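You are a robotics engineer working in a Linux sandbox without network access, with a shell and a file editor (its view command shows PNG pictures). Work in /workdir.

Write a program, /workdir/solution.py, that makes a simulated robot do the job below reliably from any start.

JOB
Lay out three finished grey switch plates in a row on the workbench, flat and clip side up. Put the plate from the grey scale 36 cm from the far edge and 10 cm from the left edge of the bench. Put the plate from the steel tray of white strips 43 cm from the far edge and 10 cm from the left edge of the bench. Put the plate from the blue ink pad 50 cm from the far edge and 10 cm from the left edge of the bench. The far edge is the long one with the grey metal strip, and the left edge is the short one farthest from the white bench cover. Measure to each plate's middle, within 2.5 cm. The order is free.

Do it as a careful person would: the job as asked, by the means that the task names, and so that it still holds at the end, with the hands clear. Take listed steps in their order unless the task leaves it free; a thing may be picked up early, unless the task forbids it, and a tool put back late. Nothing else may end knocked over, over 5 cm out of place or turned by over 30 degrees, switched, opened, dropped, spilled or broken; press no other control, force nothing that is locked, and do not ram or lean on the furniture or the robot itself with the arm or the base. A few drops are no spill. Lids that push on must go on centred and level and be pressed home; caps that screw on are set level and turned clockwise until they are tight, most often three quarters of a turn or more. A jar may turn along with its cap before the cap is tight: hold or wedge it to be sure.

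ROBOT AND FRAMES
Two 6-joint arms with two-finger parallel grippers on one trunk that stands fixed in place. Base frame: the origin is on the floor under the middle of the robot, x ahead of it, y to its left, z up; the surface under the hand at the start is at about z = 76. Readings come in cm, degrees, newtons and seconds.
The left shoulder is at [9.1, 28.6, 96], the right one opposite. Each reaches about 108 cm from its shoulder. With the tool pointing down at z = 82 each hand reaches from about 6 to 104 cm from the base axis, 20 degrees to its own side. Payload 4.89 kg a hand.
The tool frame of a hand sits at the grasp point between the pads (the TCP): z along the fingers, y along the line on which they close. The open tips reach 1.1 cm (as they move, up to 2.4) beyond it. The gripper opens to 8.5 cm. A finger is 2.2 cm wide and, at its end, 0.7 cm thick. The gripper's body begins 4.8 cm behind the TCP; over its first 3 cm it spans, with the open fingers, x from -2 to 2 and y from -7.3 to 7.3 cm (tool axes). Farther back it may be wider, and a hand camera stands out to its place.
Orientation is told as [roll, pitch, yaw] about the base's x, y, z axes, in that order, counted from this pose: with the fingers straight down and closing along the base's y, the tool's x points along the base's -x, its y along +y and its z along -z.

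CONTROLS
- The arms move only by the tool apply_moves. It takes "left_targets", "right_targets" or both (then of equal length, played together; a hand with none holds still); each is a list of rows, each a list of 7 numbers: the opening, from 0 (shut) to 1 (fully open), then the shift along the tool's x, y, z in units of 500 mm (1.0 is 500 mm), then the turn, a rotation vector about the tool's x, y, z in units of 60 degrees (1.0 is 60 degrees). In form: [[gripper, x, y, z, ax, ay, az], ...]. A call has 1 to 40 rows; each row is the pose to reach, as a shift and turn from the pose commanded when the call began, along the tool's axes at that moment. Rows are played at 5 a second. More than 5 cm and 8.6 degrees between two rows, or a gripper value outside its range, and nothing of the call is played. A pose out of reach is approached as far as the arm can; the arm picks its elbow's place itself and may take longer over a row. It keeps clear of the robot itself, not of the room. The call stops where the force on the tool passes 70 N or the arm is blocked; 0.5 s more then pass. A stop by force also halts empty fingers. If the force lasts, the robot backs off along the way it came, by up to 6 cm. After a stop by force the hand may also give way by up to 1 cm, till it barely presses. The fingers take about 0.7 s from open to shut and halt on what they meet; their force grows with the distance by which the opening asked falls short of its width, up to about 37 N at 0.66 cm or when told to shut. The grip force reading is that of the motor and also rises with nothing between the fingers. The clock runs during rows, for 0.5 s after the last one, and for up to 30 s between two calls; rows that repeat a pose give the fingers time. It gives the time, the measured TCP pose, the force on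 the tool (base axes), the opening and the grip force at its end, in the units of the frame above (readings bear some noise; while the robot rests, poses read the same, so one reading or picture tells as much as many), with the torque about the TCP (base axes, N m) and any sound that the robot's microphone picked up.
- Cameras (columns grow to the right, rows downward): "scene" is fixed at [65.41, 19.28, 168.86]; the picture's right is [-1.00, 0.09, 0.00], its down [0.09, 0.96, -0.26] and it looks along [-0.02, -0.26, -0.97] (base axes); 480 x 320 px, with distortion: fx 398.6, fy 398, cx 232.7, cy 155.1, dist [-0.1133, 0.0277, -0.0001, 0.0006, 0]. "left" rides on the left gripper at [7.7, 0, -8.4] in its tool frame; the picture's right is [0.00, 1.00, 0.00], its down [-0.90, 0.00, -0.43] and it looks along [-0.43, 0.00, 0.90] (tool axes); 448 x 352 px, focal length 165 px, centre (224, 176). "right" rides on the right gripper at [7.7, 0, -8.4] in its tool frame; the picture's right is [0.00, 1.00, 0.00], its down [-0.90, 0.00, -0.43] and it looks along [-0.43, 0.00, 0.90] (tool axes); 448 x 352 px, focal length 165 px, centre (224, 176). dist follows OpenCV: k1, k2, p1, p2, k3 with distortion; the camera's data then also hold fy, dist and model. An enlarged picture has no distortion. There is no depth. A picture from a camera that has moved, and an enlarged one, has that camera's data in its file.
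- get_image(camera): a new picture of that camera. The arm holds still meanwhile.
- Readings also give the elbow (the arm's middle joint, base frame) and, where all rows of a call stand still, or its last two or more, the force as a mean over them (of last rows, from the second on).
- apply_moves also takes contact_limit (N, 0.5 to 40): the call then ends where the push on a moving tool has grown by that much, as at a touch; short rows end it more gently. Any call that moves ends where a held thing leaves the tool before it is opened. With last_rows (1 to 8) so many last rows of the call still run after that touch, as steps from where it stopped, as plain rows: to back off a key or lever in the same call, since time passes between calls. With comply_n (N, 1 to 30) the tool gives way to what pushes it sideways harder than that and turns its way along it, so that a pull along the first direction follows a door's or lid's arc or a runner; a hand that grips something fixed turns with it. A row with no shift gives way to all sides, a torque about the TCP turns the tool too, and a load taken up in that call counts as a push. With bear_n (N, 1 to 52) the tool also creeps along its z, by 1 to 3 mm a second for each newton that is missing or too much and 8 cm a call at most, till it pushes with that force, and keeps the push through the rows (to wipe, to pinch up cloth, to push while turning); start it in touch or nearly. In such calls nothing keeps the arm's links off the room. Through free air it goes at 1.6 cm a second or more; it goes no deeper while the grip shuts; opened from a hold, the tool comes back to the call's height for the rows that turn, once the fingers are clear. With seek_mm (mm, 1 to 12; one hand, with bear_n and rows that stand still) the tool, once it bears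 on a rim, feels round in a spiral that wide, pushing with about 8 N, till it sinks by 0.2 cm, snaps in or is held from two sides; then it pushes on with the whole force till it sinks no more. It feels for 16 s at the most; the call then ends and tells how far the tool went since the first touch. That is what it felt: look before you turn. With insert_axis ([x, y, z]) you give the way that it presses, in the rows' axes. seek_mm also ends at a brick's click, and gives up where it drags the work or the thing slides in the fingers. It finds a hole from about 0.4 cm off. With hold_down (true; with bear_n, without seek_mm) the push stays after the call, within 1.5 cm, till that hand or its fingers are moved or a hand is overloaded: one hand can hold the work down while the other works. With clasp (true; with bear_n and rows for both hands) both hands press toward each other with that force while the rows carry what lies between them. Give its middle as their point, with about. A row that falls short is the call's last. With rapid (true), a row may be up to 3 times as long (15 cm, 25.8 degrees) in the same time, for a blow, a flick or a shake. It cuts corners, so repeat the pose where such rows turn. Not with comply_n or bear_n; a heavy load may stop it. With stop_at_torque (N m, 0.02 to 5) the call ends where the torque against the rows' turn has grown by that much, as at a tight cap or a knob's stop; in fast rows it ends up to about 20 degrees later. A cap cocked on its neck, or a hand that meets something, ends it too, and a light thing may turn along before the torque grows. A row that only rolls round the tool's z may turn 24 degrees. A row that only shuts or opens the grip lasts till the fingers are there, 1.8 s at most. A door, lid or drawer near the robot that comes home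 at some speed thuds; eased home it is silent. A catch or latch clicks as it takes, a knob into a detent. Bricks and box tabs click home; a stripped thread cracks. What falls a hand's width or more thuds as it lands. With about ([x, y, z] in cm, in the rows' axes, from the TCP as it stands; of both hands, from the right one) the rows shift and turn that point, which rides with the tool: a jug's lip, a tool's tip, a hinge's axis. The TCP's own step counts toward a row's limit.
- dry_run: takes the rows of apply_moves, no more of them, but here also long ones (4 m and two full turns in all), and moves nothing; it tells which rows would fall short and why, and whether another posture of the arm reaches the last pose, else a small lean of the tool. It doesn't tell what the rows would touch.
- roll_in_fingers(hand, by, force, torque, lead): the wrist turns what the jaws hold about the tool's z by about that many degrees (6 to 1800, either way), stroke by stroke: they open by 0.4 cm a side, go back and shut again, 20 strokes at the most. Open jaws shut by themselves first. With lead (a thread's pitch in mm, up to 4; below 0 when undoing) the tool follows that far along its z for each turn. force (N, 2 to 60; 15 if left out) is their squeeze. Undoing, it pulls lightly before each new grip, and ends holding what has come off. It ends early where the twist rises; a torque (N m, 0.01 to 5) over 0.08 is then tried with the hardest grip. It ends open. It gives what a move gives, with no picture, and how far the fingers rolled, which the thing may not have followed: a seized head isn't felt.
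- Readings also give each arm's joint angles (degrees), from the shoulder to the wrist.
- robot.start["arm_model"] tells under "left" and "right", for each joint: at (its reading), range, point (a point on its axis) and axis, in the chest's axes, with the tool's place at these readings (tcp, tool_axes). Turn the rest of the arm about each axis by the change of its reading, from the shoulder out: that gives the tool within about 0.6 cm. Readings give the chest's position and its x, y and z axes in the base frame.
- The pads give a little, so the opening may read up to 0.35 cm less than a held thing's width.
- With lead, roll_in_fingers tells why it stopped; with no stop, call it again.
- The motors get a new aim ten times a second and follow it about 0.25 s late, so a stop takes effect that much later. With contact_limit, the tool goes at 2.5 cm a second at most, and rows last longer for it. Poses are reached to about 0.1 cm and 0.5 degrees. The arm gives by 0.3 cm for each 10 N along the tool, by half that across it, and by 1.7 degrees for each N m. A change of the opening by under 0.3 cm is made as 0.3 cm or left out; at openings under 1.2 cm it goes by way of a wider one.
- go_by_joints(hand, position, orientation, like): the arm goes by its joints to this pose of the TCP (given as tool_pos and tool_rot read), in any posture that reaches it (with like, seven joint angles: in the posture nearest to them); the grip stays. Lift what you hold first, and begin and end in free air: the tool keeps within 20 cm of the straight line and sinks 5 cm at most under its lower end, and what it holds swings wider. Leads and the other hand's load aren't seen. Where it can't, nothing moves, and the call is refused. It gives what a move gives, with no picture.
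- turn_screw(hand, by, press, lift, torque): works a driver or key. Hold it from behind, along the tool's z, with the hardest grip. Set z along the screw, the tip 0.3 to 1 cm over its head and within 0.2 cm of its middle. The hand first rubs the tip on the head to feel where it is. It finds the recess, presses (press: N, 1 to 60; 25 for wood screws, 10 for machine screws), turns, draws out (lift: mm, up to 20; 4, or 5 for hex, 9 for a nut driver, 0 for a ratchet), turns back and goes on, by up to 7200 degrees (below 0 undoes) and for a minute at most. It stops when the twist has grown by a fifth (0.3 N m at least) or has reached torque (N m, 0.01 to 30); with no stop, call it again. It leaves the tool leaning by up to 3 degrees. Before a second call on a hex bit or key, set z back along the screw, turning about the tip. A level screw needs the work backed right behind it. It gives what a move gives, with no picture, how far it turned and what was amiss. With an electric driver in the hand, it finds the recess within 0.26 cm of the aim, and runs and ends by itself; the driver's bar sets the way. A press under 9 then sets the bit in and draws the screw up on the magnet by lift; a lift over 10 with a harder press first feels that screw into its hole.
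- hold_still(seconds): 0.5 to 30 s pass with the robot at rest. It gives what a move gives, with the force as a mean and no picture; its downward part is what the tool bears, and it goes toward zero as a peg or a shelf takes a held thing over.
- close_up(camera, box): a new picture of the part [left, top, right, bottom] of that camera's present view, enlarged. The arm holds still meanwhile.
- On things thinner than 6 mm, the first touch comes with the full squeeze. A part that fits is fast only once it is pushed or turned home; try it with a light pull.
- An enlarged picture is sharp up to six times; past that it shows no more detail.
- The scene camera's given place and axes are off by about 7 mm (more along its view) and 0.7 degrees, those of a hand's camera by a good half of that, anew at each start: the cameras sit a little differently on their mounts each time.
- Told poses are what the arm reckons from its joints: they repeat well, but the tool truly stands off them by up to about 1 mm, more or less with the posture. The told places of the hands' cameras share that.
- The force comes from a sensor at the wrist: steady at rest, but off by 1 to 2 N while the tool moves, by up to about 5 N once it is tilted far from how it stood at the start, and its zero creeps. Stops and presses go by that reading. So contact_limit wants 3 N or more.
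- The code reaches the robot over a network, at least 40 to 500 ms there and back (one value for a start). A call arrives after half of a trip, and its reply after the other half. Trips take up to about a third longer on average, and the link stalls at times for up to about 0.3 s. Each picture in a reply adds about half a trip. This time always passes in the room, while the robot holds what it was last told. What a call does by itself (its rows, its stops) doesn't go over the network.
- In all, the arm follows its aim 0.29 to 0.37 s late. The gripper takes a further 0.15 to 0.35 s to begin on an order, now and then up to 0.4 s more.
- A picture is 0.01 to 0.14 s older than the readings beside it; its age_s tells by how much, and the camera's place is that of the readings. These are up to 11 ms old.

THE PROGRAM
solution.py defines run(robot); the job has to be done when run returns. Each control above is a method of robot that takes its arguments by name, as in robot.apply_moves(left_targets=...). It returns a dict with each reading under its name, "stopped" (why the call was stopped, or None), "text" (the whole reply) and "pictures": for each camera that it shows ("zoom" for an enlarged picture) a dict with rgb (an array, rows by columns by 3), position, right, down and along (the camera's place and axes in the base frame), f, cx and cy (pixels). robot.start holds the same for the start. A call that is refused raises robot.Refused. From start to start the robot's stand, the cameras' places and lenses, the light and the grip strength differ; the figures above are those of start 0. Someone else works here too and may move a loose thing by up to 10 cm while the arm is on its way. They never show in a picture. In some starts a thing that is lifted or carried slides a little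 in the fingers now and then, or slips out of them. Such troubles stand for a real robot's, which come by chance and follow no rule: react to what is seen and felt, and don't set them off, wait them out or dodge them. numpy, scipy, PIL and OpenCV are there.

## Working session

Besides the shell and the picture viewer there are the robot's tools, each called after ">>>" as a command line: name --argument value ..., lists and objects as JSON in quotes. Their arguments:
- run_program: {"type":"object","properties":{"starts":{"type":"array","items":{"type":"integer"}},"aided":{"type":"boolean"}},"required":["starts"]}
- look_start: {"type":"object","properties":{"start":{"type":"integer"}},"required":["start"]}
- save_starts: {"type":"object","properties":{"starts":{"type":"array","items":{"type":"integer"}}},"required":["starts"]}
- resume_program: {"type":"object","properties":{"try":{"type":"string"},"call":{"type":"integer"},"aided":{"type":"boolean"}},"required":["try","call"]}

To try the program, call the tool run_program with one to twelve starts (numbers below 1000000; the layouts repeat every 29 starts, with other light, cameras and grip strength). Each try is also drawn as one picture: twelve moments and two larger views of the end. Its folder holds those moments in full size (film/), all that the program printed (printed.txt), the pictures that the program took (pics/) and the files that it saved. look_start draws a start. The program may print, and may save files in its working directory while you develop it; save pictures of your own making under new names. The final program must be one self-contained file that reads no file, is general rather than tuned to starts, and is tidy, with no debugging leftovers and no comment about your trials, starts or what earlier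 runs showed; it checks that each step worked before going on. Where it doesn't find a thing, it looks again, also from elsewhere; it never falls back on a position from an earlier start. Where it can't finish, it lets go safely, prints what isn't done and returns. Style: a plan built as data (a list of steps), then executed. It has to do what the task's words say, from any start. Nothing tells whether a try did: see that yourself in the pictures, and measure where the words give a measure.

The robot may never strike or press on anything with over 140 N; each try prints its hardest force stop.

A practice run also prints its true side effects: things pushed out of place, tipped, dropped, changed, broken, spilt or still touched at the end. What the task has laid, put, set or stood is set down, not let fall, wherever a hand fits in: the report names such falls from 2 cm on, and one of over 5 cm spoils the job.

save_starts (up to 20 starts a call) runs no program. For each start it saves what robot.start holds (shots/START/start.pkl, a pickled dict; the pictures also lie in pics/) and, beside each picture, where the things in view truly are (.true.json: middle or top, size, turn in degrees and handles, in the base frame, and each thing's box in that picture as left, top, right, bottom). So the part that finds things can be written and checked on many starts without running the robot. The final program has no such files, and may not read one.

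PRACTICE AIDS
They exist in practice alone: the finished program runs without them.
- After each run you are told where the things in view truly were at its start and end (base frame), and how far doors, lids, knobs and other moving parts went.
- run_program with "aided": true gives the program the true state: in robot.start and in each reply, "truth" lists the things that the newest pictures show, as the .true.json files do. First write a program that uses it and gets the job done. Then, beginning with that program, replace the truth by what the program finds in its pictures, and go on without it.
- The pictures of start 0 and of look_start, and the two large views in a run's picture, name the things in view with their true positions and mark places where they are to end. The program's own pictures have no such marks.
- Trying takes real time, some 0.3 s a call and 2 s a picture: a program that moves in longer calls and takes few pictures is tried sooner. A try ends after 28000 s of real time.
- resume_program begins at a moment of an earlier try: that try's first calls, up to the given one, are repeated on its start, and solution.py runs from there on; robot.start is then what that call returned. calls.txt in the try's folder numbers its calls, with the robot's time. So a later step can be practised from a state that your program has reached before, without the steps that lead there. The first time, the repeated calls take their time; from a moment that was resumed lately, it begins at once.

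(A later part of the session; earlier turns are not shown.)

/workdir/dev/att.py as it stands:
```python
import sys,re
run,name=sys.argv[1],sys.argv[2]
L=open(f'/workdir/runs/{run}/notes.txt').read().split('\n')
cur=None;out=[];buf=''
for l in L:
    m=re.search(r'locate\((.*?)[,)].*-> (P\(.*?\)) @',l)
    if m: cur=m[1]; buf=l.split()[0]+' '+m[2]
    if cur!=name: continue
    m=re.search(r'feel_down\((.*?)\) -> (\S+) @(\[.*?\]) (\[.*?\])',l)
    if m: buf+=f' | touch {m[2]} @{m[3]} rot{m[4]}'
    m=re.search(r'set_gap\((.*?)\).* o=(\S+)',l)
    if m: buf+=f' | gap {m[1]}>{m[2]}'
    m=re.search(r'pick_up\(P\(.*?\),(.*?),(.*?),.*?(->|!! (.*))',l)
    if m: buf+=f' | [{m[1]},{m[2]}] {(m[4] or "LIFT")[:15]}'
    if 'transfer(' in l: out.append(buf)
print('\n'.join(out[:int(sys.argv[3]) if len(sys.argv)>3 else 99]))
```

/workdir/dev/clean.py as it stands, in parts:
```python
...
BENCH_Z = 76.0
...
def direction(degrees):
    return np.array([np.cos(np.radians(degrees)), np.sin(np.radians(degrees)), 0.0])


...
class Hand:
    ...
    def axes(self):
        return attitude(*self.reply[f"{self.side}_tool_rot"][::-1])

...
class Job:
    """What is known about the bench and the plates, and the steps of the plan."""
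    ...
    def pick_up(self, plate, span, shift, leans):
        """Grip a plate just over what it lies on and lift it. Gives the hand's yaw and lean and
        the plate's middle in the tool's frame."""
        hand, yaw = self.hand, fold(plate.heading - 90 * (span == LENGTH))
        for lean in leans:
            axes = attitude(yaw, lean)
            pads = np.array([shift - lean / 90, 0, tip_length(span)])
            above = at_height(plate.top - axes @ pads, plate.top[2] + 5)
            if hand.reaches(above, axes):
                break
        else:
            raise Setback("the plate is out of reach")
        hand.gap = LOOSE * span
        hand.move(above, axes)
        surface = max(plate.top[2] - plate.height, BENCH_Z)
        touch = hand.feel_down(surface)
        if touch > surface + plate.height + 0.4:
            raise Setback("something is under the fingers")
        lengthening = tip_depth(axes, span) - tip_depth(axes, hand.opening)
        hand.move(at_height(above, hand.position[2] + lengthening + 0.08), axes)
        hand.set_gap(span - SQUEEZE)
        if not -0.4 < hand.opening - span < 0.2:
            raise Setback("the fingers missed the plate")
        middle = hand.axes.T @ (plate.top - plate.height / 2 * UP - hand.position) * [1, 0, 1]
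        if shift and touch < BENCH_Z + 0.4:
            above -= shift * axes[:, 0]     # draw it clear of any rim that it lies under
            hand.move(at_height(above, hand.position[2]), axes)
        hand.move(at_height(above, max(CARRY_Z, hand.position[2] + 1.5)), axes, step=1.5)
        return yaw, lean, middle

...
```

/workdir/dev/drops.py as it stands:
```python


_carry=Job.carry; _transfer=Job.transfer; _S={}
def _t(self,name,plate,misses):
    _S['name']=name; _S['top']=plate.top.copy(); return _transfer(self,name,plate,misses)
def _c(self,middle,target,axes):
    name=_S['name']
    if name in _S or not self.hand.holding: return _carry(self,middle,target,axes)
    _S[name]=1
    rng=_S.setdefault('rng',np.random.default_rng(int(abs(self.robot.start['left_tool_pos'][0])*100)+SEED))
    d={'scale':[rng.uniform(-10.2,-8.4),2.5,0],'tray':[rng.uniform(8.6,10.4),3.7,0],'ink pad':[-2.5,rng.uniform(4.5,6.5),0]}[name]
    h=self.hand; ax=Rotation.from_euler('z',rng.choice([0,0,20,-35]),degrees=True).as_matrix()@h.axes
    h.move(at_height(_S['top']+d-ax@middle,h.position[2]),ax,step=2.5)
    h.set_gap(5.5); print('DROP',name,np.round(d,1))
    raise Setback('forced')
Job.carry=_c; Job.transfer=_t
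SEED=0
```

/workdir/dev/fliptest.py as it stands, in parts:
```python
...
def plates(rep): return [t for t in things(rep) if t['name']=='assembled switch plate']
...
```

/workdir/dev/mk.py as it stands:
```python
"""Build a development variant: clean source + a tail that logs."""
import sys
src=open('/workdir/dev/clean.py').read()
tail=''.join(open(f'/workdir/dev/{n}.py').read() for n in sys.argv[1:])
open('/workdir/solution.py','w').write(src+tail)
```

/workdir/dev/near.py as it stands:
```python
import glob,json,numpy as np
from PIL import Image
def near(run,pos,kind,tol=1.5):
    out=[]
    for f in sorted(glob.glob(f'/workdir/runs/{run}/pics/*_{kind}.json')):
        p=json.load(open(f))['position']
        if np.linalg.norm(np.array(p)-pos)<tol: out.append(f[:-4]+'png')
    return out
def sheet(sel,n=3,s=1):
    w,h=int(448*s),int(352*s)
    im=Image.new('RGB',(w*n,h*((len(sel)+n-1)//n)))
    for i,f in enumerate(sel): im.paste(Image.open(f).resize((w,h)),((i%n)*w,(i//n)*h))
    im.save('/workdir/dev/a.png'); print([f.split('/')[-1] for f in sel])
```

>>> resume_program --try "013_start0" --call 217

```text
start 0: the program ran to its end; ended at 215 s after 6 calls; force stops 0; side effects: done tipped; done is still touched; picture: runs/014_start0/film.png
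truly, at the start (base frame, cm): assembled switch plate middle [91.2, 10.0, 78.0], turned 90.0 degrees; workbench top [80.0, -73.0, 76.0], turned 90.0 degrees; assembled switch plate middle [69.6, -3.0, 77.6], turned 90.0 degrees; assembled switch plate middle [41.0, 5.0, 77.8], turned 90.0 degrees; white plastic strip middle [48.8, 2.8, 77.0], turned 180.0 degrees; ink pad middle [66.0, -3.0, 76.8], turned 90.0 degrees; white plastic strip middle [46.4, 2.5, 77.0], turned 180.0 degrees; fitted contact clip middle [69.6, -2.4, 77.7], turned 90.0 degrees; white plastic strip middle [44.0, 2.8, 77.0], turned 180.0 degrees; white plastic strip middle [41.6, 2.5, 77.0], turned 180.0 degrees; white plastic strip middle [39.2, 2.8, 77.0], turned 180.0 degrees; fitted contact clip middle [41.0, 5.6, 77.9], turned 90.0 degrees; steel tray middle [41.0, 5.0, 77.2], turned 180.0 degrees; white plastic strip middle [36.8, 2.5, 77.0], turned 180.0 degrees; white plastic strip middle [34.4, 2.8, 77.0], turned 180.0 degrees; metal scoop middle [40.0, -45.0, 78.1], turned 90.0 degrees
truly, at the end (base frame, cm): assembled switch plate middle [73.7, 14.8, 76.2], turned 91.0 degrees; assembled switch plate middle [69.6, -3.0, 77.6], turned 90.0 degrees; assembled switch plate middle [49.9, 8.5, 79.7], turned 90.0 degrees; white plastic strip middle [48.8, 2.6, 77.0], turned 180.0 degrees; white plastic strip middle [46.4, 2.4, 77.0], turned 180.0 degrees; white plastic strip middle [44.0, 2.7, 77.0], turned 180.0 degrees; steel tray middle [41.0, 4.9, 77.2], turned 180.0 degrees; white plastic strip middle [41.6, 2.4, 77.0], turned 180.0 degrees; white plastic strip middle [39.2, 2.7, 77.0], turned 180.0 degrees; white plastic strip middle [36.8, 2.4, 77.0], turned 180.0 degrees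; white plastic strip middle [34.4, 2.7, 77.0], turned 180.0 degrees; ink pad middle [66.0, -3.0, 76.8], turned 90.0 degrees; fitted contact clip middle [69.6, -2.4, 77.7], turned 90.0 degrees; metal scoop middle [40.0, -45.0, 78.1], turned 90.0 degrees; hand brush middle [37.5, -70.4, 79.9], turned 90.0 degrees; steel clip dish middle [63.0, -67.5, 76.5], turned 94.0 degrees
truly, parts that move: digital scale tare button slides from 0 (shut) to 2 (open) mm: -0 at the start, -0 to -0 on the way, -0 at the end
[49.49  8.46 80.02] 3.69
[48.95  8.5  80.02] 3.69 [0.1, -0.8, -0.3]
[48.91  8.41 81.96] 3.69 [0.0, -0.9, -0.3]
[48.87  8.52 82.51] 3.69 [0.2, -0.7, 0.3]
```

>>> resume_program --try "013_start10" --call 214

```text
start 10: the program ran to its end; ended at 191 s after 6 calls; force stops 0; side effects: done tipped; done is still touched; picture: runs/015_start10/film.png
truly, at the start (base frame, cm): assembled switch plate middle [86.2, 5.0, 78.0], turned 90.0 degrees; workbench top [75.0, -78.0, 76.0], turned 90.0 degrees; assembled switch plate middle [64.6, -8.0, 77.6], turned 90.0 degrees; assembled switch plate middle [36.0, 0.0, 77.8], turned 90.0 degrees; fitted contact clip middle [64.6, -7.4, 77.7], turned 90.0 degrees; ink pad middle [61.0, -8.0, 76.8], turned 90.0 degrees; red plastic bag middle [82.9, -32.1, 77.4]; small parts tin middle [89.5, -29.8, 76.7], turned 148.0 degrees; digital scale middle [88.0, 5.0, 76.9], turned 90.0 degrees; white plastic strip middle [43.8, -2.2, 77.0], turned -180.0 degrees; white plastic strip middle [41.4, -2.5, 77.0], turned -180.0 degrees; plastic sprue middle [96.8, -29.1, 76.2], turned 172.0 degrees; pliers handle middle [91.0, -37.8, 76.6], turned to 0.0 degrees (shut 0.0, open 17.0); plastic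 sprue middle [96.6, -32.0, 76.2], turned -177.0 degrees; plastic sprue middle [97.8, -30.5, 76.3], turned 169.0 degrees; white plastic strip middle [39.0, -2.2, 77.0], turned -180.0 degrees
truly, at the end (base frame, cm): assembled switch plate middle [69.0, 9.8, 76.2], turned 90.0 degrees; workbench top [75.0, -78.0, 76.0], turned 90.0 degrees; assembled switch plate middle [64.6, -8.0, 77.6], turned 90.0 degrees; assembled switch plate middle [44.9, 3.7, 79.7], turned 90.0 degrees; fitted contact clip middle [44.9, 4.4, 79.7], turned 90.0 degrees; white plastic strip middle [43.8, -2.2, 77.0], turned -180.0 degrees; white plastic strip middle [41.4, -2.5, 77.0], turned -180.0 degrees; white plastic strip middle [39.0, -2.2, 77.0], turned -180.0 degrees; steel tray middle [36.0, 0.0, 77.2], turned -180.0 degrees; white plastic strip middle [36.6, -2.5, 77.0], turned -180.0 degrees; white plastic strip middle [34.2, -2.2, 77.0], turned -180.0 degrees; white plastic strip middle [31.8, -2.5, 77.0], turned -180.0 degrees; white plastic strip middle [29.4, -2.2, 77.0], turned -180.0 degrees; ink pad middle [61.0, -8.0, 76.8], turned 90.0 degrees; metal scoop middle [35.0, -50.0, 78.1], turned 90.0 degrees; hand brush middle [32.5, -75.4, 79.9], turned 90.0 degrees
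truly, parts that move: pliers handle turns from 0 (shut) to 17 (open) degrees: 0 at the start, 0 to 0 on the way, 0 at the end
[44.26  3.73 80.01] 3.67
[43.74  3.77 80.01] 3.67 [0.8, 0.0, -0.9]
[43.72  3.67 81.96] 3.67 [0.1, 0.0, -1.3]
[43.73  3.75 82.47] 3.67 [0.6, -0.4, -0.4]
```

```bash
cd /workdir && python3 - <<'E'
s=open('dev/clean.py').read()
def rep(a,b,n=1):
    global s
    assert s.count(a)==n,(a,s.count(a))
    s=s.replace(a,b)
rep('''        if shift and touch < BENCH_Z + 0.4:
            above -= shift * axes[:, 0]     # draw it clear of any rim that it lies under
''','''        if shift:
            # Draw it clear of any rim that it reaches under; the bench has room for more.
            above -= np.sign(shift) * (1.2 if touch < BENCH_Z + 0.3 else 0.55) * axes[:, 0]
''')
open('dev/clean.py','w').write(s)
E
cat > dev/moved.py <<'E'


_lay=Job.lay; _R=np.random.default_rng(5); _done=set()
def _l(self,name):
    if name not in _done:
        _done.add(name)
        rng=np.random.default_rng(int(abs(self.robot.start['left_tool_pos'][1])*100)+len(name))
        d=10*direction(rng.uniform(0,360)); print('MOVED',name,d.round(1))
        self.plates[name]=replace(self.plates[name],top=self.plates[name].top+d)
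    return _lay(self,name)
Job.lay=_l
E
sed -i "s/rng.uniform(-10.2,-8.4)/rng.uniform(-10.4,-8.9)/; s/rng.uniform(8.6,10.4)/rng.uniform(8.4,11.3)/; s/rng.choice(\[0,0,20,-35\])/rng.choice([0,0,0,10,-10])/; s/SEED=0/SEED=1/" dev/drops.py; python3 dev/mk.py drops moved trace
```

```text
(no output)
```

>>> run_program --starts '[21,22,23,24,25,26]'

```text
start 21: the program ran to its end; ended at 365 s after 587 calls; force stops 0; side effects: done tipped; picture: runs/016_start21/film.png
truly, at the start (base frame, cm): assembled switch plate middle [91.2, 10.0, 78.0], turned 90.0 degrees; workbench top [80.0, -73.0, 76.0], turned 90.0 degrees; assembled switch plate middle [69.6, -3.0, 77.6], turned 90.0 degrees; assembled switch plate middle [41.0, 5.0, 77.8], turned 90.0 degrees; white plastic strip middle [48.8, 2.8, 77.0], turned 180.0 degrees; ink pad middle [66.0, -3.0, 76.8], turned 90.0 degrees; white plastic strip middle [46.4, 2.5, 77.0], turned 180.0 degrees; white plastic strip middle [44.0, 2.8, 77.0], turned 180.0 degrees; white plastic strip middle [41.6, 2.5, 77.0], turned 180.0 degrees; white plastic strip middle [39.2, 2.8, 77.0], turned 180.0 degrees; fitted contact clip middle [41.0, 5.6, 77.9], turned 90.0 degrees; steel tray middle [41.0, 5.0, 77.2], turned 180.0 degrees; white plastic strip middle [36.8, 2.5, 77.0], turned 180.0 degrees; white plastic strip middle [34.4, 2.8, 77.0], turned 180.0 degrees; metal scoop middle [40.0, -45.0, 78.1], turned 90.0 degrees; red plastic bag middle [87.9, -27.2, 77.4]
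truly, at the end (base frame, cm): assembled switch plate middle [73.7, 15.0, 76.2], turned 91.0 degrees; assembled switch plate middle [59.9, 15.0, 76.2], turned -90.0 degrees; assembled switch plate middle [52.3, 8.7, 76.8], turned 74.0 degrees; fitted contact clip middle [73.7, 15.6, 76.3], turned 91.0 degrees; metal scoop middle [40.0, -45.0, 78.1], turned 90.0 degrees; fitted contact clip middle [59.9, 14.4, 76.3], turned -90.0 degrees; hand brush middle [37.5, -70.4, 79.9], turned 90.0 degrees; ink pad middle [66.0, -3.0, 76.8], turned 90.0 degrees; digital scale middle [93.0, 10.0, 76.9], turned 90.0 degrees; white plastic strip middle [48.8, 2.8, 77.0], turned 180.0 degrees; white plastic strip middle [46.4, 2.5, 77.0], turned 180.0 degrees; steel clip dish middle [63.0, -67.5, 76.5], turned 94.0 degrees; digital scale tare button middle [101.6, 15.5, 77.9], slid to -0.0 (shut 0.0, open 0.2); white plastic strip middle [44.0, 2.8, 77.0], turned 180.0 degrees; white plastic strip middle [41.6, 2.5, 77.0], turned -180.0 degrees; steel tray middle [41.0, 5.0, 77.2], turned 180.0 degrees
truly, parts that move: digital scale tare button slides from 0 (shut) to 2 (open) mm: -0 at the start, -0 to -0 on the way, -0 at the end; pliers handle turns from 0 (shut) to 17 (open) degrees: 0 at the start, 0 to 0 on the way, 0 at the end
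DROP scale [-9.3  2.5  0. ]
Trying again with the plate from the scale: forced
DROP tray [11.   3.7  0. ]
Trying again with the plate from the tray: forced
Trying again with the plate from the tray: something is under the fingers
Not done: lay the plate from the tray (the plate is nowhere to be seen)
DROP ink pad [-2.5  6.2  0. ]
Trying again with the plate from the ink pad: forced
MOVED tray [-5.7 -8.2  0. ]
Trying again with the plate from the tray: something is under the fingers
Not done: check the row (not in its place: the plate from the tray)
cal [0.14, 0.26, 0.25] goals ([73.92, 15.07, 76.0],[66.92, 15.05, 76.0],[59.92, 15.04, 76.0]) 90.125

start 22: the program ran to its end; ended at 229 s after 257 calls; force stops 0; side effects: none; picture: runs/016_start22/film.png
truly, at the start (base frame, cm): assembled switch plate middle [86.2, 5.0, 78.0], turned 90.0 degrees; assembled switch plate middle [64.6, -8.0, 77.6], turned 90.0 degrees; assembled switch plate middle [36.0, 0.0, 77.8], turned 90.0 degrees; fitted contact clip middle [64.6, -7.4, 77.7], turned 90.0 degrees; ink pad middle [61.0, -8.0, 76.8], turned 90.0 degrees; white plastic strip middle [43.8, -2.2, 77.0], turned 180.0 degrees; white plastic strip middle [41.4, -2.5, 77.0], turned 180.0 degrees; white plastic strip middle [39.0, -2.2, 77.0], turned 180.0 degrees; white plastic strip middle [36.6, -2.5, 77.0], turned 180.0 degrees; fitted contact clip middle [36.0, 0.6, 77.9], turned 90.0 degrees; white plastic strip middle [34.2, -2.2, 77.0], turned 180.0 degrees; steel tray middle [36.0, 0.0, 77.2], turned 180.0 degrees; white plastic strip middle [31.8, -2.5, 77.0], turned 180.0 degrees; white plastic strip middle [29.4, -2.2, 77.0], turned 180.0 degrees; red plastic bag middle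 [82.9, -32.2, 77.4]; fitted contact clip middle [86.2, 5.6, 78.1], turned 90.0 degrees
truly, at the end (base frame, cm): assembled switch plate middle [68.6, 9.9, 76.2], turned 90.0 degrees; assembled switch plate middle [54.7, 9.9, 76.2], turned 90.0 degrees; assembled switch plate middle [61.6, 10.0, 76.2], turned 90.0 degrees; fitted contact clip middle [61.6, 10.6, 76.3], turned 90.0 degrees; fitted contact clip middle [54.7, 10.5, 76.3], turned 90.0 degrees; ink pad middle [61.0, -8.1, 76.8], turned 90.0 degrees; metal scoop middle [35.0, -50.0, 78.1], turned 90.0 degrees; digital scale middle [88.0, 5.0, 76.9], turned 90.0 degrees; white plastic strip middle [43.8, -2.2, 77.0], turned -180.0 degrees; hand brush middle [32.5, -75.4, 79.9], turned 90.0 degrees; white plastic strip middle [41.4, -2.5, 77.0], turned -180.0 degrees; digital scale tare button middle [96.6, 10.5, 77.9], slid to -0.0 (shut 0.0, open 0.2); white plastic strip middle [39.0, -2.2, 77.0], turned -180.0 degrees; steel clip dish middle [58.0, -72.5, 76.5], turned 94.0 degrees; white plastic strip middle [36.6, -2.5, 77.0], turned -180.0 degrees; steel tray middle [36.0, 0.0, 77.2], turned -180.0 degrees
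truly, parts that move: digital scale tare button slides from 0 (shut) to 2 (open) mm: -0 at the start, -0 to -0 on the way, -0 at the end
DROP scale [-10.2   2.5   0. ]
Trying again with the plate from the scale: forced
Trying again with the plate from the scale: the fingers missed the plate
Trying again with the plate from the scale: something is under the fingers
DROP tray [8.5 3.7 0. ]
Trying again with the plate from the tray: forced
DROP ink pad [-2.5  5.7  0. ]
Trying again with the plate from the ink pad: forced
Trying again with the plate from the ink pad: something is under the fingers
Trying again with the plate from the ink pad: something is under the fingers
Trying again with the plate from the ink pad: something is under the fingers
cal [-0.59, 0.25, 0.85] goals ([68.6, 9.89, 76.0],[61.6, 9.89, 76.0],[54.6, 9.89, 76.0]) 90.0

start 23: the program ran to its end; ended at 401 s after 309 calls; force stops 0; side effects: none; picture: runs/016_start23/film.png
truly, at the start (base frame, cm): assembled switch plate middle [91.2, 5.0, 78.0], turned 90.0 degrees; workbench top [80.0, -78.0, 76.0], turned 90.0 degrees; assembled switch plate middle [69.6, -8.0, 77.6], turned 90.0 degrees; assembled switch plate middle [41.0, 0.0, 77.8], turned 90.0 degrees; fitted contact clip middle [69.6, -7.4, 77.7], turned 90.0 degrees; ink pad middle [66.0, -8.0, 76.8], turned 90.0 degrees; white plastic strip middle [48.8, -2.2, 77.0], turned 180.0 degrees; white plastic strip middle [46.4, -2.5, 77.0], turned 180.0 degrees; white plastic strip middle [44.0, -2.2, 77.0], turned 180.0 degrees; red plastic bag middle [87.9, -32.2, 77.4]; white plastic strip middle [41.6, -2.5, 77.0], turned 180.0 degrees; fitted contact clip middle [41.0, 0.6, 77.9], turned 90.0 degrees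; white plastic strip middle [39.2, -2.2, 77.0], turned 180.0 degrees; steel tray middle [41.0, 0.0, 77.2], turned 180.0 degrees; white plastic strip middle [36.8, -2.5, 77.0], turned 180.0 degrees; fitted contact clip middle [91.2, 5.6, 78.1], turned 90.0 degrees
truly, at the end (base frame, cm): assembled switch plate middle [73.7, 9.9, 76.2], turned 90.0 degrees; assembled switch plate middle [59.8, 9.9, 76.2], turned 90.0 degrees; assembled switch plate middle [66.7, 9.9, 76.2], turned 90.0 degrees; fitted contact clip middle [73.7, 10.5, 76.3], turned 90.0 degrees; fitted contact clip middle [66.7, 10.5, 76.3], turned 90.0 degrees; fitted contact clip middle [59.8, 10.5, 76.3], turned 90.0 degrees; metal scoop middle [40.0, -50.0, 78.1], turned 90.0 degrees; ink pad middle [66.0, -8.0, 76.8], turned 90.0 degrees; digital scale middle [93.0, 5.0, 76.9], turned 90.0 degrees; hand brush middle [37.5, -75.4, 79.9], turned 90.0 degrees; white plastic strip middle [48.8, -2.2, 77.0], turned -180.0 degrees; white plastic strip middle [46.4, -2.5, 77.0], turned 180.0 degrees; digital scale tare button middle [101.6, 10.5, 77.9], slid to -0.0 (shut 0.0, open 0.2); white plastic strip middle [44.0, -2.2, 77.0], turned 180.0 degrees; white plastic strip middle [41.6, -2.5, 77.0], turned 180.0 degrees; steel tray middle [41.0, 0.0, 77.2], turned 180.0 degrees
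truly, parts that move: digital scale tare button slides from 0 (shut) to 2 (open) mm: -0 at the start, -0 to -0 on the way, -0 at the end
DROP scale [-9.3  2.5  0. ]
Trying again with the plate from the scale: forced
Trying again with the plate from the scale: something is under the fingers
Trying again with the plate from the scale: something is under the fingers
Trying again with the plate from the scale: something is under the fingers
Trying again with the plate from the scale: something is under the fingers
Trying again with the plate from the scale: something is under the fingers
DROP tray [9.3 3.7 0. ]
Trying again with the plate from the tray: forced
DROP ink pad [-2.5  6.3  0. ]
Trying again with the plate from the ink pad: forced
cal [0.08, -0.2, -0.32] goals ([73.77, 9.92, 76.0],[66.77, 9.93, 76.0],[59.77, 9.95, 76.0]) 89.875

start 24: the program ran to its end; ended at 211 s after 199 calls; force stops 0; side effects: none; picture: runs/016_start24/film.png
truly, at the start (base frame, cm): assembled switch plate middle [91.2, 5.0, 78.0], turned 90.0 degrees; assembled switch plate middle [69.6, -8.0, 77.6], turned 90.0 degrees; assembled switch plate middle [41.0, 0.0, 77.8], turned 90.0 degrees; ink pad middle [66.0, -8.0, 76.8], turned 90.0 degrees; white plastic strip middle [48.8, -2.2, 77.0], turned -180.0 degrees; white plastic strip middle [46.4, -2.5, 77.0], turned -180.0 degrees; white plastic strip middle [44.0, -2.2, 77.0], turned -180.0 degrees; white plastic strip middle [41.6, -2.5, 77.0], turned -180.0 degrees; fitted contact clip middle [41.0, 0.6, 77.9], turned 90.0 degrees; white plastic strip middle [39.2, -2.2, 77.0], turned -180.0 degrees; steel tray middle [41.0, 0.0, 77.2], turned -180.0 degrees; white plastic strip middle [36.8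, -2.5, 77.0], turned -180.0 degrees; red plastic bag middle [87.9, -32.1, 77.4]; white plastic strip middle [34.4, -2.2, 77.0], turned -180.0 degrees; small parts tin middle [94.5, -29.8, 76.7], turned 148.0 degrees; metal scoop middle [40.0, -50.0, 78.1], turned 90.0 degrees
truly, at the end (base frame, cm): assembled switch plate middle [73.7, 9.9, 76.2], turned 89.0 degrees; assembled switch plate middle [59.6, 10.2, 76.2], turned -90.0 degrees; assembled switch plate middle [66.7, 10.1, 76.2], turned 89.0 degrees; fitted contact clip middle [66.7, 10.7, 76.3], turned 89.0 degrees; fitted contact clip middle [59.6, 9.5, 76.3], turned -90.0 degrees; metal scoop middle [40.0, -50.0, 78.1], turned 90.0 degrees; ink pad middle [66.0, -8.0, 76.8], turned 90.0 degrees; digital scale middle [93.0, 5.0, 76.9], turned 90.0 degrees; hand brush middle [37.5, -75.4, 79.9], turned 90.0 degrees; white plastic strip middle [48.8, -2.2, 77.0], turned -180.0 degrees; white plastic strip middle [46.4, -2.5, 77.0], turned -180.0 degrees; digital scale tare button middle [101.6, 10.5, 77.9], slid to -0.0 (shut 0.0, open 0.2); white plastic strip middle [44.0, -2.2, 77.0], turned -180.0 degrees; white plastic strip middle [41.6, -2.5, 77.0], turned -180.0 degrees; steel tray middle [41.0, 0.0, 77.2], turned -180.0 degrees; steel clip dish middle [63.0, -72.5, 76.5], turned 94.0 degrees
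truly, parts that move: digital scale tare button slides from 0 (shut) to 2 (open) mm: -0 at the start, -0 to -0 on the way, -0 at the end; pliers handle turns from 0 (shut) to 17 (open) degrees: 0 at the start, 0 to 0 on the way, 0 at the end
DROP scale [-10.    2.5   0. ]
Trying again with the plate from the scale: forced
DROP tray [10.4  3.7  0. ]
Trying again with the plate from the tray: forced
DROP ink pad [-2.5  6.1  0. ]
Trying again with the plate from the ink pad: forced
cal [0.1, -0.21, -0.63] goals ([73.69, 10.03, 76.0],[66.69, 10.09, 76.0],[59.69, 10.15, 76.0]) 89.5

start 25: the program ran to its end; ended at 245 s after 266 calls; force stops 0; side effects: none; picture: runs/016_start25/film.png
truly, at the start (base frame, cm): assembled switch plate middle [91.2, 5.0, 78.0], turned 90.0 degrees; workbench top [80.0, -78.0, 76.0], turned 90.0 degrees; assembled switch plate middle [69.6, -8.0, 77.6], turned 90.0 degrees; assembled switch plate middle [41.0, 0.0, 77.8], turned 90.0 degrees; red plastic bag middle [87.9, -32.1, 77.4]; ink pad middle [66.0, -8.0, 76.8], turned 90.0 degrees; small parts tin middle [94.5, -29.8, 76.7], turned 148.0 degrees; pliers handle middle [96.0, -37.8, 76.6], turned to 0.0 degrees (shut 0.0, open 17.0); white plastic strip middle [48.8, -2.2, 77.0], turned -180.0 degrees; flat-nose pliers middle [93.8, -42.4, 76.6], turned 91.0 degrees; bag of contact clips middle [87.6, -51.1, 76.5]; white plastic strip middle [46.4, -2.5, 77.0], turned -180.0 degrees; fitted contact clip middle [41.0, 0.6, 77.9], turned 90.0 degrees; plastic sprue middle [101.8, -29.1, 76.2], turned 172.0 degrees; plastic sprue middle [101.6, -32.0, 76.2], turned -177.0 degrees
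truly, at the end (base frame, cm): assembled switch plate middle [73.7, 9.9, 76.2], turned 89.0 degrees; assembled switch plate middle [59.7, 10.1, 76.2], turned 89.0 degrees; assembled switch plate middle [65.9, 9.6, 76.2], turned 89.0 degrees; fitted contact clip middle [73.7, 10.6, 76.3], turned 89.0 degrees; fitted contact clip middle [65.9, 10.3, 76.3], turned 89.0 degrees; fitted contact clip middle [59.7, 10.7, 76.3], turned 89.0 degrees; metal scoop middle [40.0, -50.0, 78.1], turned 90.0 degrees; ink pad middle [66.1, -8.1, 76.8], turned 90.0 degrees; digital scale middle [93.0, 5.0, 76.9], turned 90.0 degrees; hand brush middle [37.5, -75.4, 79.9], turned 90.0 degrees; white plastic strip middle [48.8, -2.2, 77.0], turned -180.0 degrees; white plastic strip middle [46.4, -2.5, 77.0], turned -180.0 degrees; digital scale tare button middle [101.6, 10.5, 77.9], slid to -0.0 (shut 0.0, open 0.2); white plastic strip middle [44.0, -2.2, 77.0], turned -180.0 degrees; white plastic strip middle [41.6, -2.5, 77.0], turned -180.0 degrees; steel tray middle [41.0, 0.0, 77.2], turned -180.0 degrees
truly, parts that move: pliers handle turns from 0 (shut) to 17 (open) degrees: 0 at the start, 0 to 0 on the way, 0 at the end; digital scale tare button slides from 0 (shut) to 2 (open) mm: -0 at the start, -0 to -0 on the way, -0 at the end
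DROP scale [-9.3  2.5  0. ]
Trying again with the plate from the scale: forced
DROP tray [11.3  3.7  0. ]
Trying again with the plate from the tray: forced
Trying again with the plate from the tray: stopped in row 8 (left hand): the held thing left the tool; the commanded pose is now the measured one
Trying again with the plate from the ink pad: stopped in row 4 (left hand): the held thing left the tool; the commanded pose is now the measured one
Trying again with the plate from the ink pad: something is under the fingers
Trying again with the plate from the ink pad: something is under the fingers
Trying again with the plate from the ink pad: something is under the fingers
cal [0.0, -0.03, -0.34] goals ([73.7, 9.99, 76.0],[66.7, 10.05, 76.0],[59.7, 10.11, 76.0]) 89.5

start 26: the program ran to its end; ended at 175 s after 184 calls; force stops 0; side effects: none; picture: runs/016_start26/film.png
truly, at the start (base frame, cm): assembled switch plate middle [91.2, 5.0, 78.0], turned 90.0 degrees; workbench top [80.0, -78.0, 76.0], turned 90.0 degrees; assembled switch plate middle [69.6, -8.0, 77.6], turned 90.0 degrees; assembled switch plate middle [41.0, 0.0, 77.8], turned 90.0 degrees; white plastic strip middle [48.8, -2.2, 77.0], turned 180.0 degrees; white plastic strip middle [46.4, -2.5, 77.0], turned 180.0 degrees; ink pad middle [66.0, -8.0, 76.8], turned 90.0 degrees; white plastic strip middle [44.0, -2.2, 77.0], turned 180.0 degrees; fitted contact clip middle [69.6, -7.4, 77.7], turned 90.0 degrees; white plastic strip middle [41.6, -2.5, 77.0], turned 180.0 degrees; fitted contact clip middle [41.0, 0.6, 77.9], turned 90.0 degrees; white plastic strip middle [39.2, -2.2, 77.0], turned 180.0 degrees; steel tray middle [41.0, 0.0, 77.2], turned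 180.0 degrees; white plastic strip middle [36.8, -2.5, 77.0], turned 180.0 degrees; white plastic strip middle [34.4, -2.2, 77.0], turned 180.0 degrees; fitted contact clip middle [91.2, 5.6, 78.1], turned 90.0 degrees
truly, at the end (base frame, cm): assembled switch plate middle [74.1, 9.9, 76.2], turned 90.0 degrees; assembled switch plate middle [59.9, 9.8, 76.2], turned 91.0 degrees; assembled switch plate middle [66.9, 9.9, 76.2], turned 90.0 degrees; fitted contact clip middle [74.1, 10.6, 76.3], turned 90.0 degrees; fitted contact clip middle [66.9, 10.5, 76.3], turned 90.0 degrees; fitted contact clip middle [59.9, 10.5, 76.3], turned 91.0 degrees; metal scoop middle [40.0, -50.0, 78.1], turned 90.0 degrees; ink pad middle [66.0, -8.0, 76.8], turned 90.0 degrees; digital scale middle [93.0, 5.0, 76.9], turned 90.0 degrees; hand brush middle [37.5, -75.4, 79.9], turned 90.0 degrees; white plastic strip middle [48.8, -2.2, 77.0], turned -180.0 degrees; white plastic strip middle [46.4, -2.5, 77.0], turned -180.0 degrees; digital scale tare button middle [101.6, 10.5, 77.9], slid to -0.0 (shut 0.0, open 0.2); white plastic strip middle [44.0, -2.2, 77.0], turned -180.0 degrees; white plastic strip middle [41.6, -2.5, 77.0], turned -180.0 degrees; steel tray middle [41.0, 0.0, 77.2], turned -180.0 degrees
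truly, parts that move: digital scale tare button slides from 0 (shut) to 2 (open) mm: -0 at the start, -0 to -0 on the way, -0 at the end; pliers handle turns from 0 (shut) to 17 (open) degrees: 0 at the start, 0 to 0 on the way, 0 at the end
DROP scale [-9.3  2.5  0. ]
Trying again with the plate from the scale: forced
DROP tray [10.9  3.7  0. ]
Trying again with the plate from the tray: forced
DROP ink pad [-2.5  4.6  0. ]
Trying again with the plate from the ink pad: forced
cal [0.21, 0.12, -0.51] goals ([74.11, 10.04, 76.0],[67.11, 9.98, 76.0],[60.11, 9.92, 76.0]) 90.5
```

```bash
cd /workdir && python3 dev/att.py 016_start23 scale 9 | tail -n +2; echo; python3 dev/att.py 016_start21 tray 9 | tail -n +2; grep -n "examine.*-> P(\[5[23]\." runs/016_start21/notes.txt | head -20 | cut -c1-150; cd dev; python3 - <<'E'
from near import *
a=near('016_start21',[52.4,8.7,92.2],'zoom',2); b=near('016_start23',[81.5,7.5,92],'zoom',2.5)
print(len(a),len(b))
sheet([a[0],a[1],a[3],a[-1],b[0],b[3]])
E
```

```text
80.3 P([81.14, 7.28, 76.42],79,back) | touch 77.12 @[80.27, 7.42, 79.44] rot[0.0, -29.7, -10.8] | [3.70,0.00] something is un | gap 5.55>5.47
97.3 P([81.14, 7.28, 76.45],79,back) | touch 77.76 @[81.84, 7.09, 79.81] rot[0.0, -0.4, -10.9] | [3.70,0.70] something is un | gap 5.55>5.47
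114.3 P([81.13, 7.28, 76.4],79,back) | touch 77.77 @[80.46, 7.43, 79.81] rot[-0.1, 0.3, -10.9] | [3.70,-0.70] something is un | gap 5.55>5.47
131.5 P([81.14, 7.27, 76.39],79,back) | touch 77.76 @[81.17, 7.28, 80.19] rot[-0.1, 0.0, 79.2] | [1.70,0.00] something is un | gap 3.82>3.88
150.8 P([81.14, 7.25, 76.42],79,back) | touch 77.78 @[82.18, 7.03, 79.8] rot[0.1, 0.1, -10.7] | [3.70,1.10] something is un | gap 5.55>5.58
168.2 P([81.15, 7.29, 76.41],79,back) | touch 75.99 @[80.15, 7.46, 78.01] rot[0.0, 0.0, -10.7] | gap 2.80>3.67 | [3.70,-1.10] LIFT | touch 76.02 @[58.67, 9.9, 78.34] rot[-0.3, 0.0, -0.2] | gap 5.50>5.47
194.7 P([59.8, 9.88, 76.39],90,back) | touch 75.98 @[59.01, 9.92, 78.3] rot[0.0, -29.9, 0.1] | gap 2.80>3.67 | [3.70,0.00] LIFT | touch 75.98 @[62.13, 9.9, 78.22] rot[0.0, 54.9, -0.3] | gap 5.50>5.47
225.2 P([60.83, 9.87, 76.38],89,clip) | touch 75.96 @[60.87, 9.88, 78.0] rot[0.0, 0.0, -0.9] | gap 2.80>3.67 | [3.70,0.00] LIFT | touch 76.09 @[73.79, 9.87, 78.42] rot[-0.3, -0.4, -0.4] | gap 5.50>5.47

136.0 P([52.46, 8.78, 77.68],75,edge) | touch 78.38 @[52.03, 8.91, 80.64] rot[0.1, -15.1, -15.0] | [3.70,0.00] something is un | gap 5.55>5.48
254.6 P([52.46, 8.8, 77.66],74,edge) | touch 78.35 @[51.97, 8.9, 80.6] rot[0.1, -15.0, -15.8] | [3.70,0.00] something is un | gap 5.55>5.48
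110:132.1 examine(left,P([52.09, 8.6, 77.3],75,clip)) -> P([52.45, 8.82, 77.84],75,edge) @[65.13, 8.85, 99.25] [-0.2, 0.2, 0.4] o=5.48 F=[-0.1, -0.3, 
117:136.0 examine(left,P([52.25, 8.62, 77.84],90,clip)) -> P([52.46, 8.78, 77.68],75,edge) @[59.81, 6.85, 83.8] [0.0, 0.2, -15.5] o=5.48 F=[0.5, -0.3,
258:249.1 examine(left,P([52.08, 9.13, 77.3],45,clip)) -> P([52.52, 9.6, 75.07],75,edge) @[59.31, 0.82, 99.2] [0.1, 0.3, 0.2] o=5.48 F=[-0.2, -0.5, 0.
263:252.9 examine(left,P([52.12, 8.4, 75.07],75,clip)) -> P([52.47, 8.77, 77.64],75,edge) @[59.9, 7.54, 82.53] [-0.1, -0.2, -15.2] o=5.48 F=[-0.4, -0.
265:254.6 examine(left,P([52.27, 8.77, 77.64],90,clip)) -> P([52.46, 8.8, 77.66],74,edge) @[60.0, 6.79, 83.64] [-0.1, 0.3, -15.2] o=5.48 F=[-0.7, 0.4,
3 6Traceback (most recent call last):
  File "<stdin>", line 4, in <module>
IndexError: list index out of range
```

View /workdir/dev/a.png

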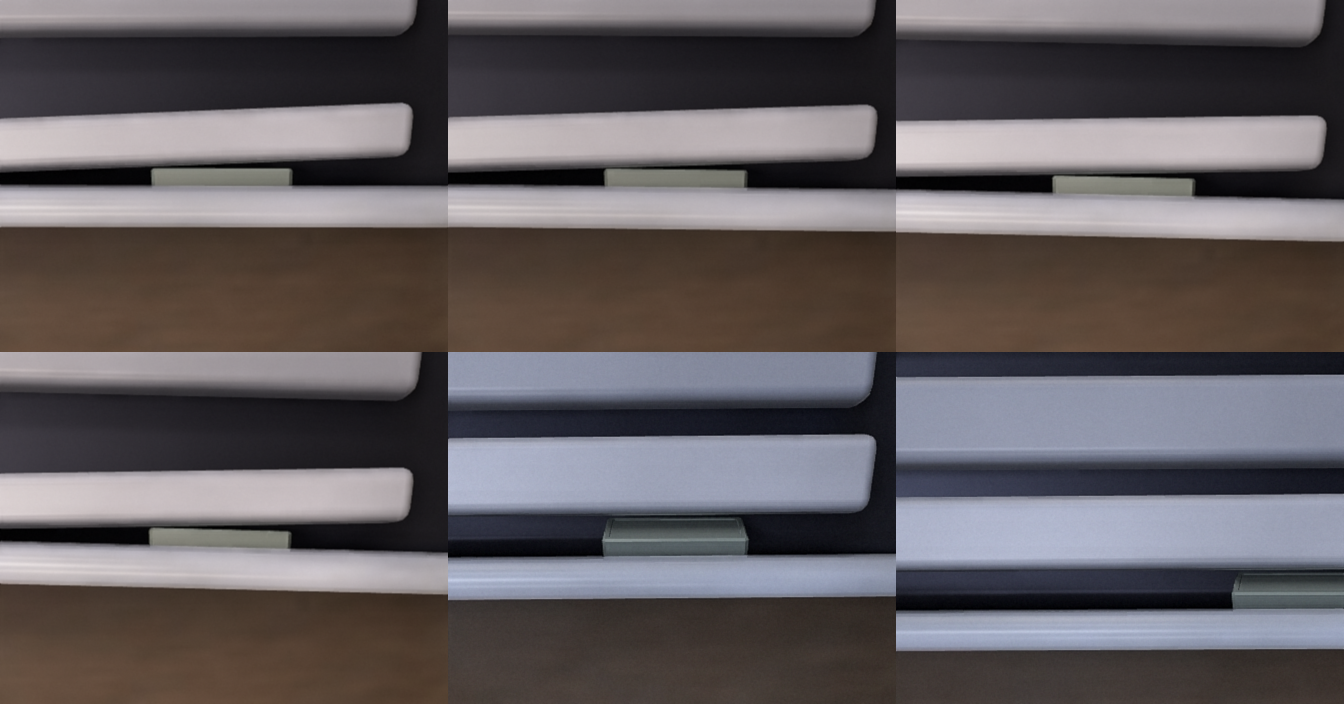

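```bash
cd /workdir && sed -n 122,150p runs/016_start21/notes.txt | cut -c1-130; cd dev; python3 - <<'E'
from near import *
a=near('016_start21',[52.4,8.7,92.2],'zoom',2); b=near('016_start21',[57.3,8.9,107.7],'zoom',1); c=near('016_start21',[57.3,8.9,107.7],'left',1)
print(a,b,c)
sheet([a[0],b[0],c[0],b[1],b[2],c[1]])
E
```

```text
142.8 set_gap(5.55) -> None @[52.03, 8.91, 80.64] [0.1, -15.1, -15.0] o=5.48 F=[-0.8, 0.4, -0.2] 
144.0 move([52.03, 8.91, 84.64]) -> None @[52.07, 8.91, 84.59] [0.2, -15.1, -15.0] o=5.48 F=[-0.2, 0.2, -0.8] 
144.0 transfer(tray,P([52.46, 8.78, 77.68],75,edge),0) -> False @[52.07, 8.91, 84.59] [0.2, -15.1, -15.0] o=5.48 F=[-0.2, 0.2, -0.
145.8 move([57.03, 8.91, 99.3],M) -> None @[56.98, 8.89, 99.37] [-0.1, -0.1, -0.2] o=5.48 F=[-0.1, 0.0, 0.3] 
145.8 examine(left,P([48.83, 2.31, 77.3],60,clip)) -> None @[56.98, 8.89, 99.37] [-0.1, -0.1, -0.2] o=5.48 F=[-0.1, 0.0, 0.3] 
145.8 examine(left,P([49.03, 3.71, 77.3],120,clip)) -> None @[56.98, 8.89, 99.37] [-0.1, -0.1, -0.2] o=5.48 F=[-0.1, 0.0, 0.3] 
145.8 examine(left,P([44.03, 9.51, 77.3],120,clip)) -> None @[56.98, 8.89, 99.37] [-0.1, -0.1, -0.2] o=5.48 F=[-0.1, 0.0, 0.3] 
145.8 examine(left,P([48.83, -2.49, 77.3],120,clip)) -> None @[56.98, 8.89, 99.37] [-0.1, -0.1, -0.2] o=5.48 F=[-0.1, 0.0, 0.3] 
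145.8 examine(left,P([48.83, -0.29, 77.3],120,clip)) -> None @[56.98, 8.89, 99.37] [-0.1, -0.1, -0.2] o=5.48 F=[-0.1, 0.0, 0.3] 
145.8 examine(left,P([44.03, 6.91, 77.3],120,clip)) -> None @[56.98, 8.89, 99.37] [-0.1, -0.1, -0.2] o=5.48 F=[-0.1, 0.0, 0.3] 
148.8 move([49.03, 8.91, 99.3],M) -> None @[49.07, 8.92, 99.31] [0.0, 0.1, 0.3] o=5.48 F=[0.4, -0.5, 0.0] 
148.8 examine(left,P([52.03, 8.71, 77.3],60,clip)) -> None @[49.07, 8.92, 99.31] [0.0, 0.1, 0.3] o=5.48 F=[0.4, -0.5, 0.0] 
148.8 examine(left,P([48.83, -1.49, 77.3],120,clip)) -> None @[49.07, 8.92, 99.31] [0.0, 0.1, 0.3] o=5.48 F=[0.4, -0.5, 0.0] 
148.8 examine(left,P([48.83, -4.29, 77.3],60,clip)) -> None @[49.07, 8.92, 99.31] [0.0, 0.1, 0.3] o=5.48 F=[0.4, -0.5, 0.0] 
148.8 examine(left,P([44.03, 4.71, 77.3],120,clip)) -> None @[49.07, 8.92, 99.31] [0.0, 0.1, 0.3] o=5.48 F=[0.4, -0.5, 0.0] 
148.8 examine(left,P([44.03, 9.71, 77.3],120,clip)) -> None @[49.07, 8.92, 99.31] [0.0, 0.1, 0.3] o=5.48 F=[0.4, -0.5, 0.0] 
148.8 examine(left,P([44.03, 2.31, 77.3],120,clip)) -> None @[49.07, 8.92, 99.31] [0.0, 0.1, 0.3] o=5.48 F=[0.4, -0.5, 0.0] 
152.1 move([65.03, 8.91, 99.3],M) -> None @[65.08, 8.86, 99.25] [-0.1, 0.0, -0.3] o=5.48 F=[0.1, -0.4, 0.4] 
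152.1 examine(left,P([52.23, 8.71, 77.3],60,clip)) -> None @[65.08, 8.86, 99.25] [-0.1, 0.0, -0.3] o=5.48 F=[0.1, -0.4, 0.4] 
152.1 examine(left,P([47.03, 21.11, 77.3],30,clip)) -> None @[65.08, 8.86, 99.25] [-0.1, 0.0, -0.3] o=5.48 F=[0.1, -0.4, 0.4] 
152.1 examine(left,P([48.63, -2.69, 77.3],75,clip)) -> None @[65.08, 8.86, 99.25] [-0.1, 0.0, -0.3] o=5.48 F=[0.1, -0.4, 0.4] 
152.1 examine(left,P([50.03, 20.71, 77.3],150,clip)) -> None @[65.08, 8.86, 99.25] [-0.1, 0.0, -0.3] o=5.48 F=[0.1, -0.4, 0.4] 
152.1 examine(left,P([51.23, 14.31, 77.3],120,clip)) -> None @[65.08, 8.86, 99.25] [-0.1, 0.0, -0.3] o=5.48 F=[0.1, -0.4, 0.4] 
152.1 examine(left,P([48.83, 4.11, 77.3],105,clip)) -> None @[65.08, 8.86, 99.25] [-0.1, 0.0, -0.3] o=5.48 F=[0.1, -0.4, 0.4] 
155.6 move([57.03, 18.91, 99.3],M) -> None @[56.97, 18.85, 99.31] [0.2, 0.0, 0.2] o=5.48 F=[0.5, -1.1, 0.2] 
155.6 examine(left,P([49.03, 11.71, 77.3],120,clip)) -> None @[56.97, 18.85, 99.31] [0.2, 0.0, 0.2] o=5.48 F=[0.5, -1.1, 0.2] 
155.6 examine(left,P([44.03, 11.91, 77.3],120,clip)) -> None @[56.97, 18.85, 99.31] [0.2, 0.0, 0.2] o=5.48 F=[0.5, -1.1, 0.2] 
155.6 examine(left,P([48.83, -5.09, 77.3],120,clip)) -> None @[56.97, 18.85, 99.31] [0.2, 0.0, 0.2] o=5.48 F=[0.5, -1.1, 0.2] 
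155.6 examine(left,P([49.03, 7.71, 77.3],120,clip)) -> None @[56.97, 18.85, 99.31] [0.2, 0.0, 0.2] o=5.48 F=[0.5, -1.1, 0.2] 
['/workdir/runs/016_start21/pics/186_zoom.png', '/workdir/runs/016_start21/pics/382_zoom.png', '/workdir/runs/016_start21/pics/386_zoom.png'] ['/workdir/runs/016_start21/pics/176_zoom.png', '/workdir/runs/016_start21/pics/177_zoom.png', '/workdir/runs/016_start21/pics/178_zoom.png', '/workdir/runs/016_start21/pics/179_zoom.png', '/workdir/runs/016_start21/pics/180_zoom.png', '/workdir/runs/016_start21/pics/181_zoom.png', '/workdir/runs/016_start21/pics/216_zoom.png', '/workdir/runs/016_start21/pics/217_zoom.png', '/workdir/runs/016_start21/pics/218_zoom.png', '/workdir/runs/016_start21/pics/219_zoom.png', '/workdir/runs/016_start21/pics/220_zoom.png', '/workdir/runs/016_start21/pics/221_zoom.png', '/workdir/runs/016_start21/pics/416_zoom.png', '/workdir/runs/016_start21/pics/417_zoom.png', '/workdir/runs/016_start21/pics/418_zoom.png', '/workdir/runs/016_start21/pics/419_zoom.png', '/workdir/runs/016_start21/pics/420_zoom.png', '/workdir/runs/016_start21/pics/421_zoom.png', '/workdir/runs/016_start21/pics/531_zoom.png', '/workdir/runs/016_start21/pics/532_zoom.png', '/workdir/runs/016_start21/pics/533_zoom.png', '/workdir/runs/016_start21/pics/534_zoom.png', '/workdir/runs/016_start21/pics/535_zoom.png', '/workdir/runs/016_start21/pics/536_zoom.png'] ['/workdir/runs/016_start21/pics/175_left.png', '/workdir/runs/016_start21/pics/215_left.png', '/workdir/runs/016_start21/pics/415_left.png', '/workdir/runs/016_start21/pics/530_left.png']
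['186_zoom.png', '176_zoom.png', '175_left.png', '177_zoom.png', '178_zoom.png', '215_left.png']
```

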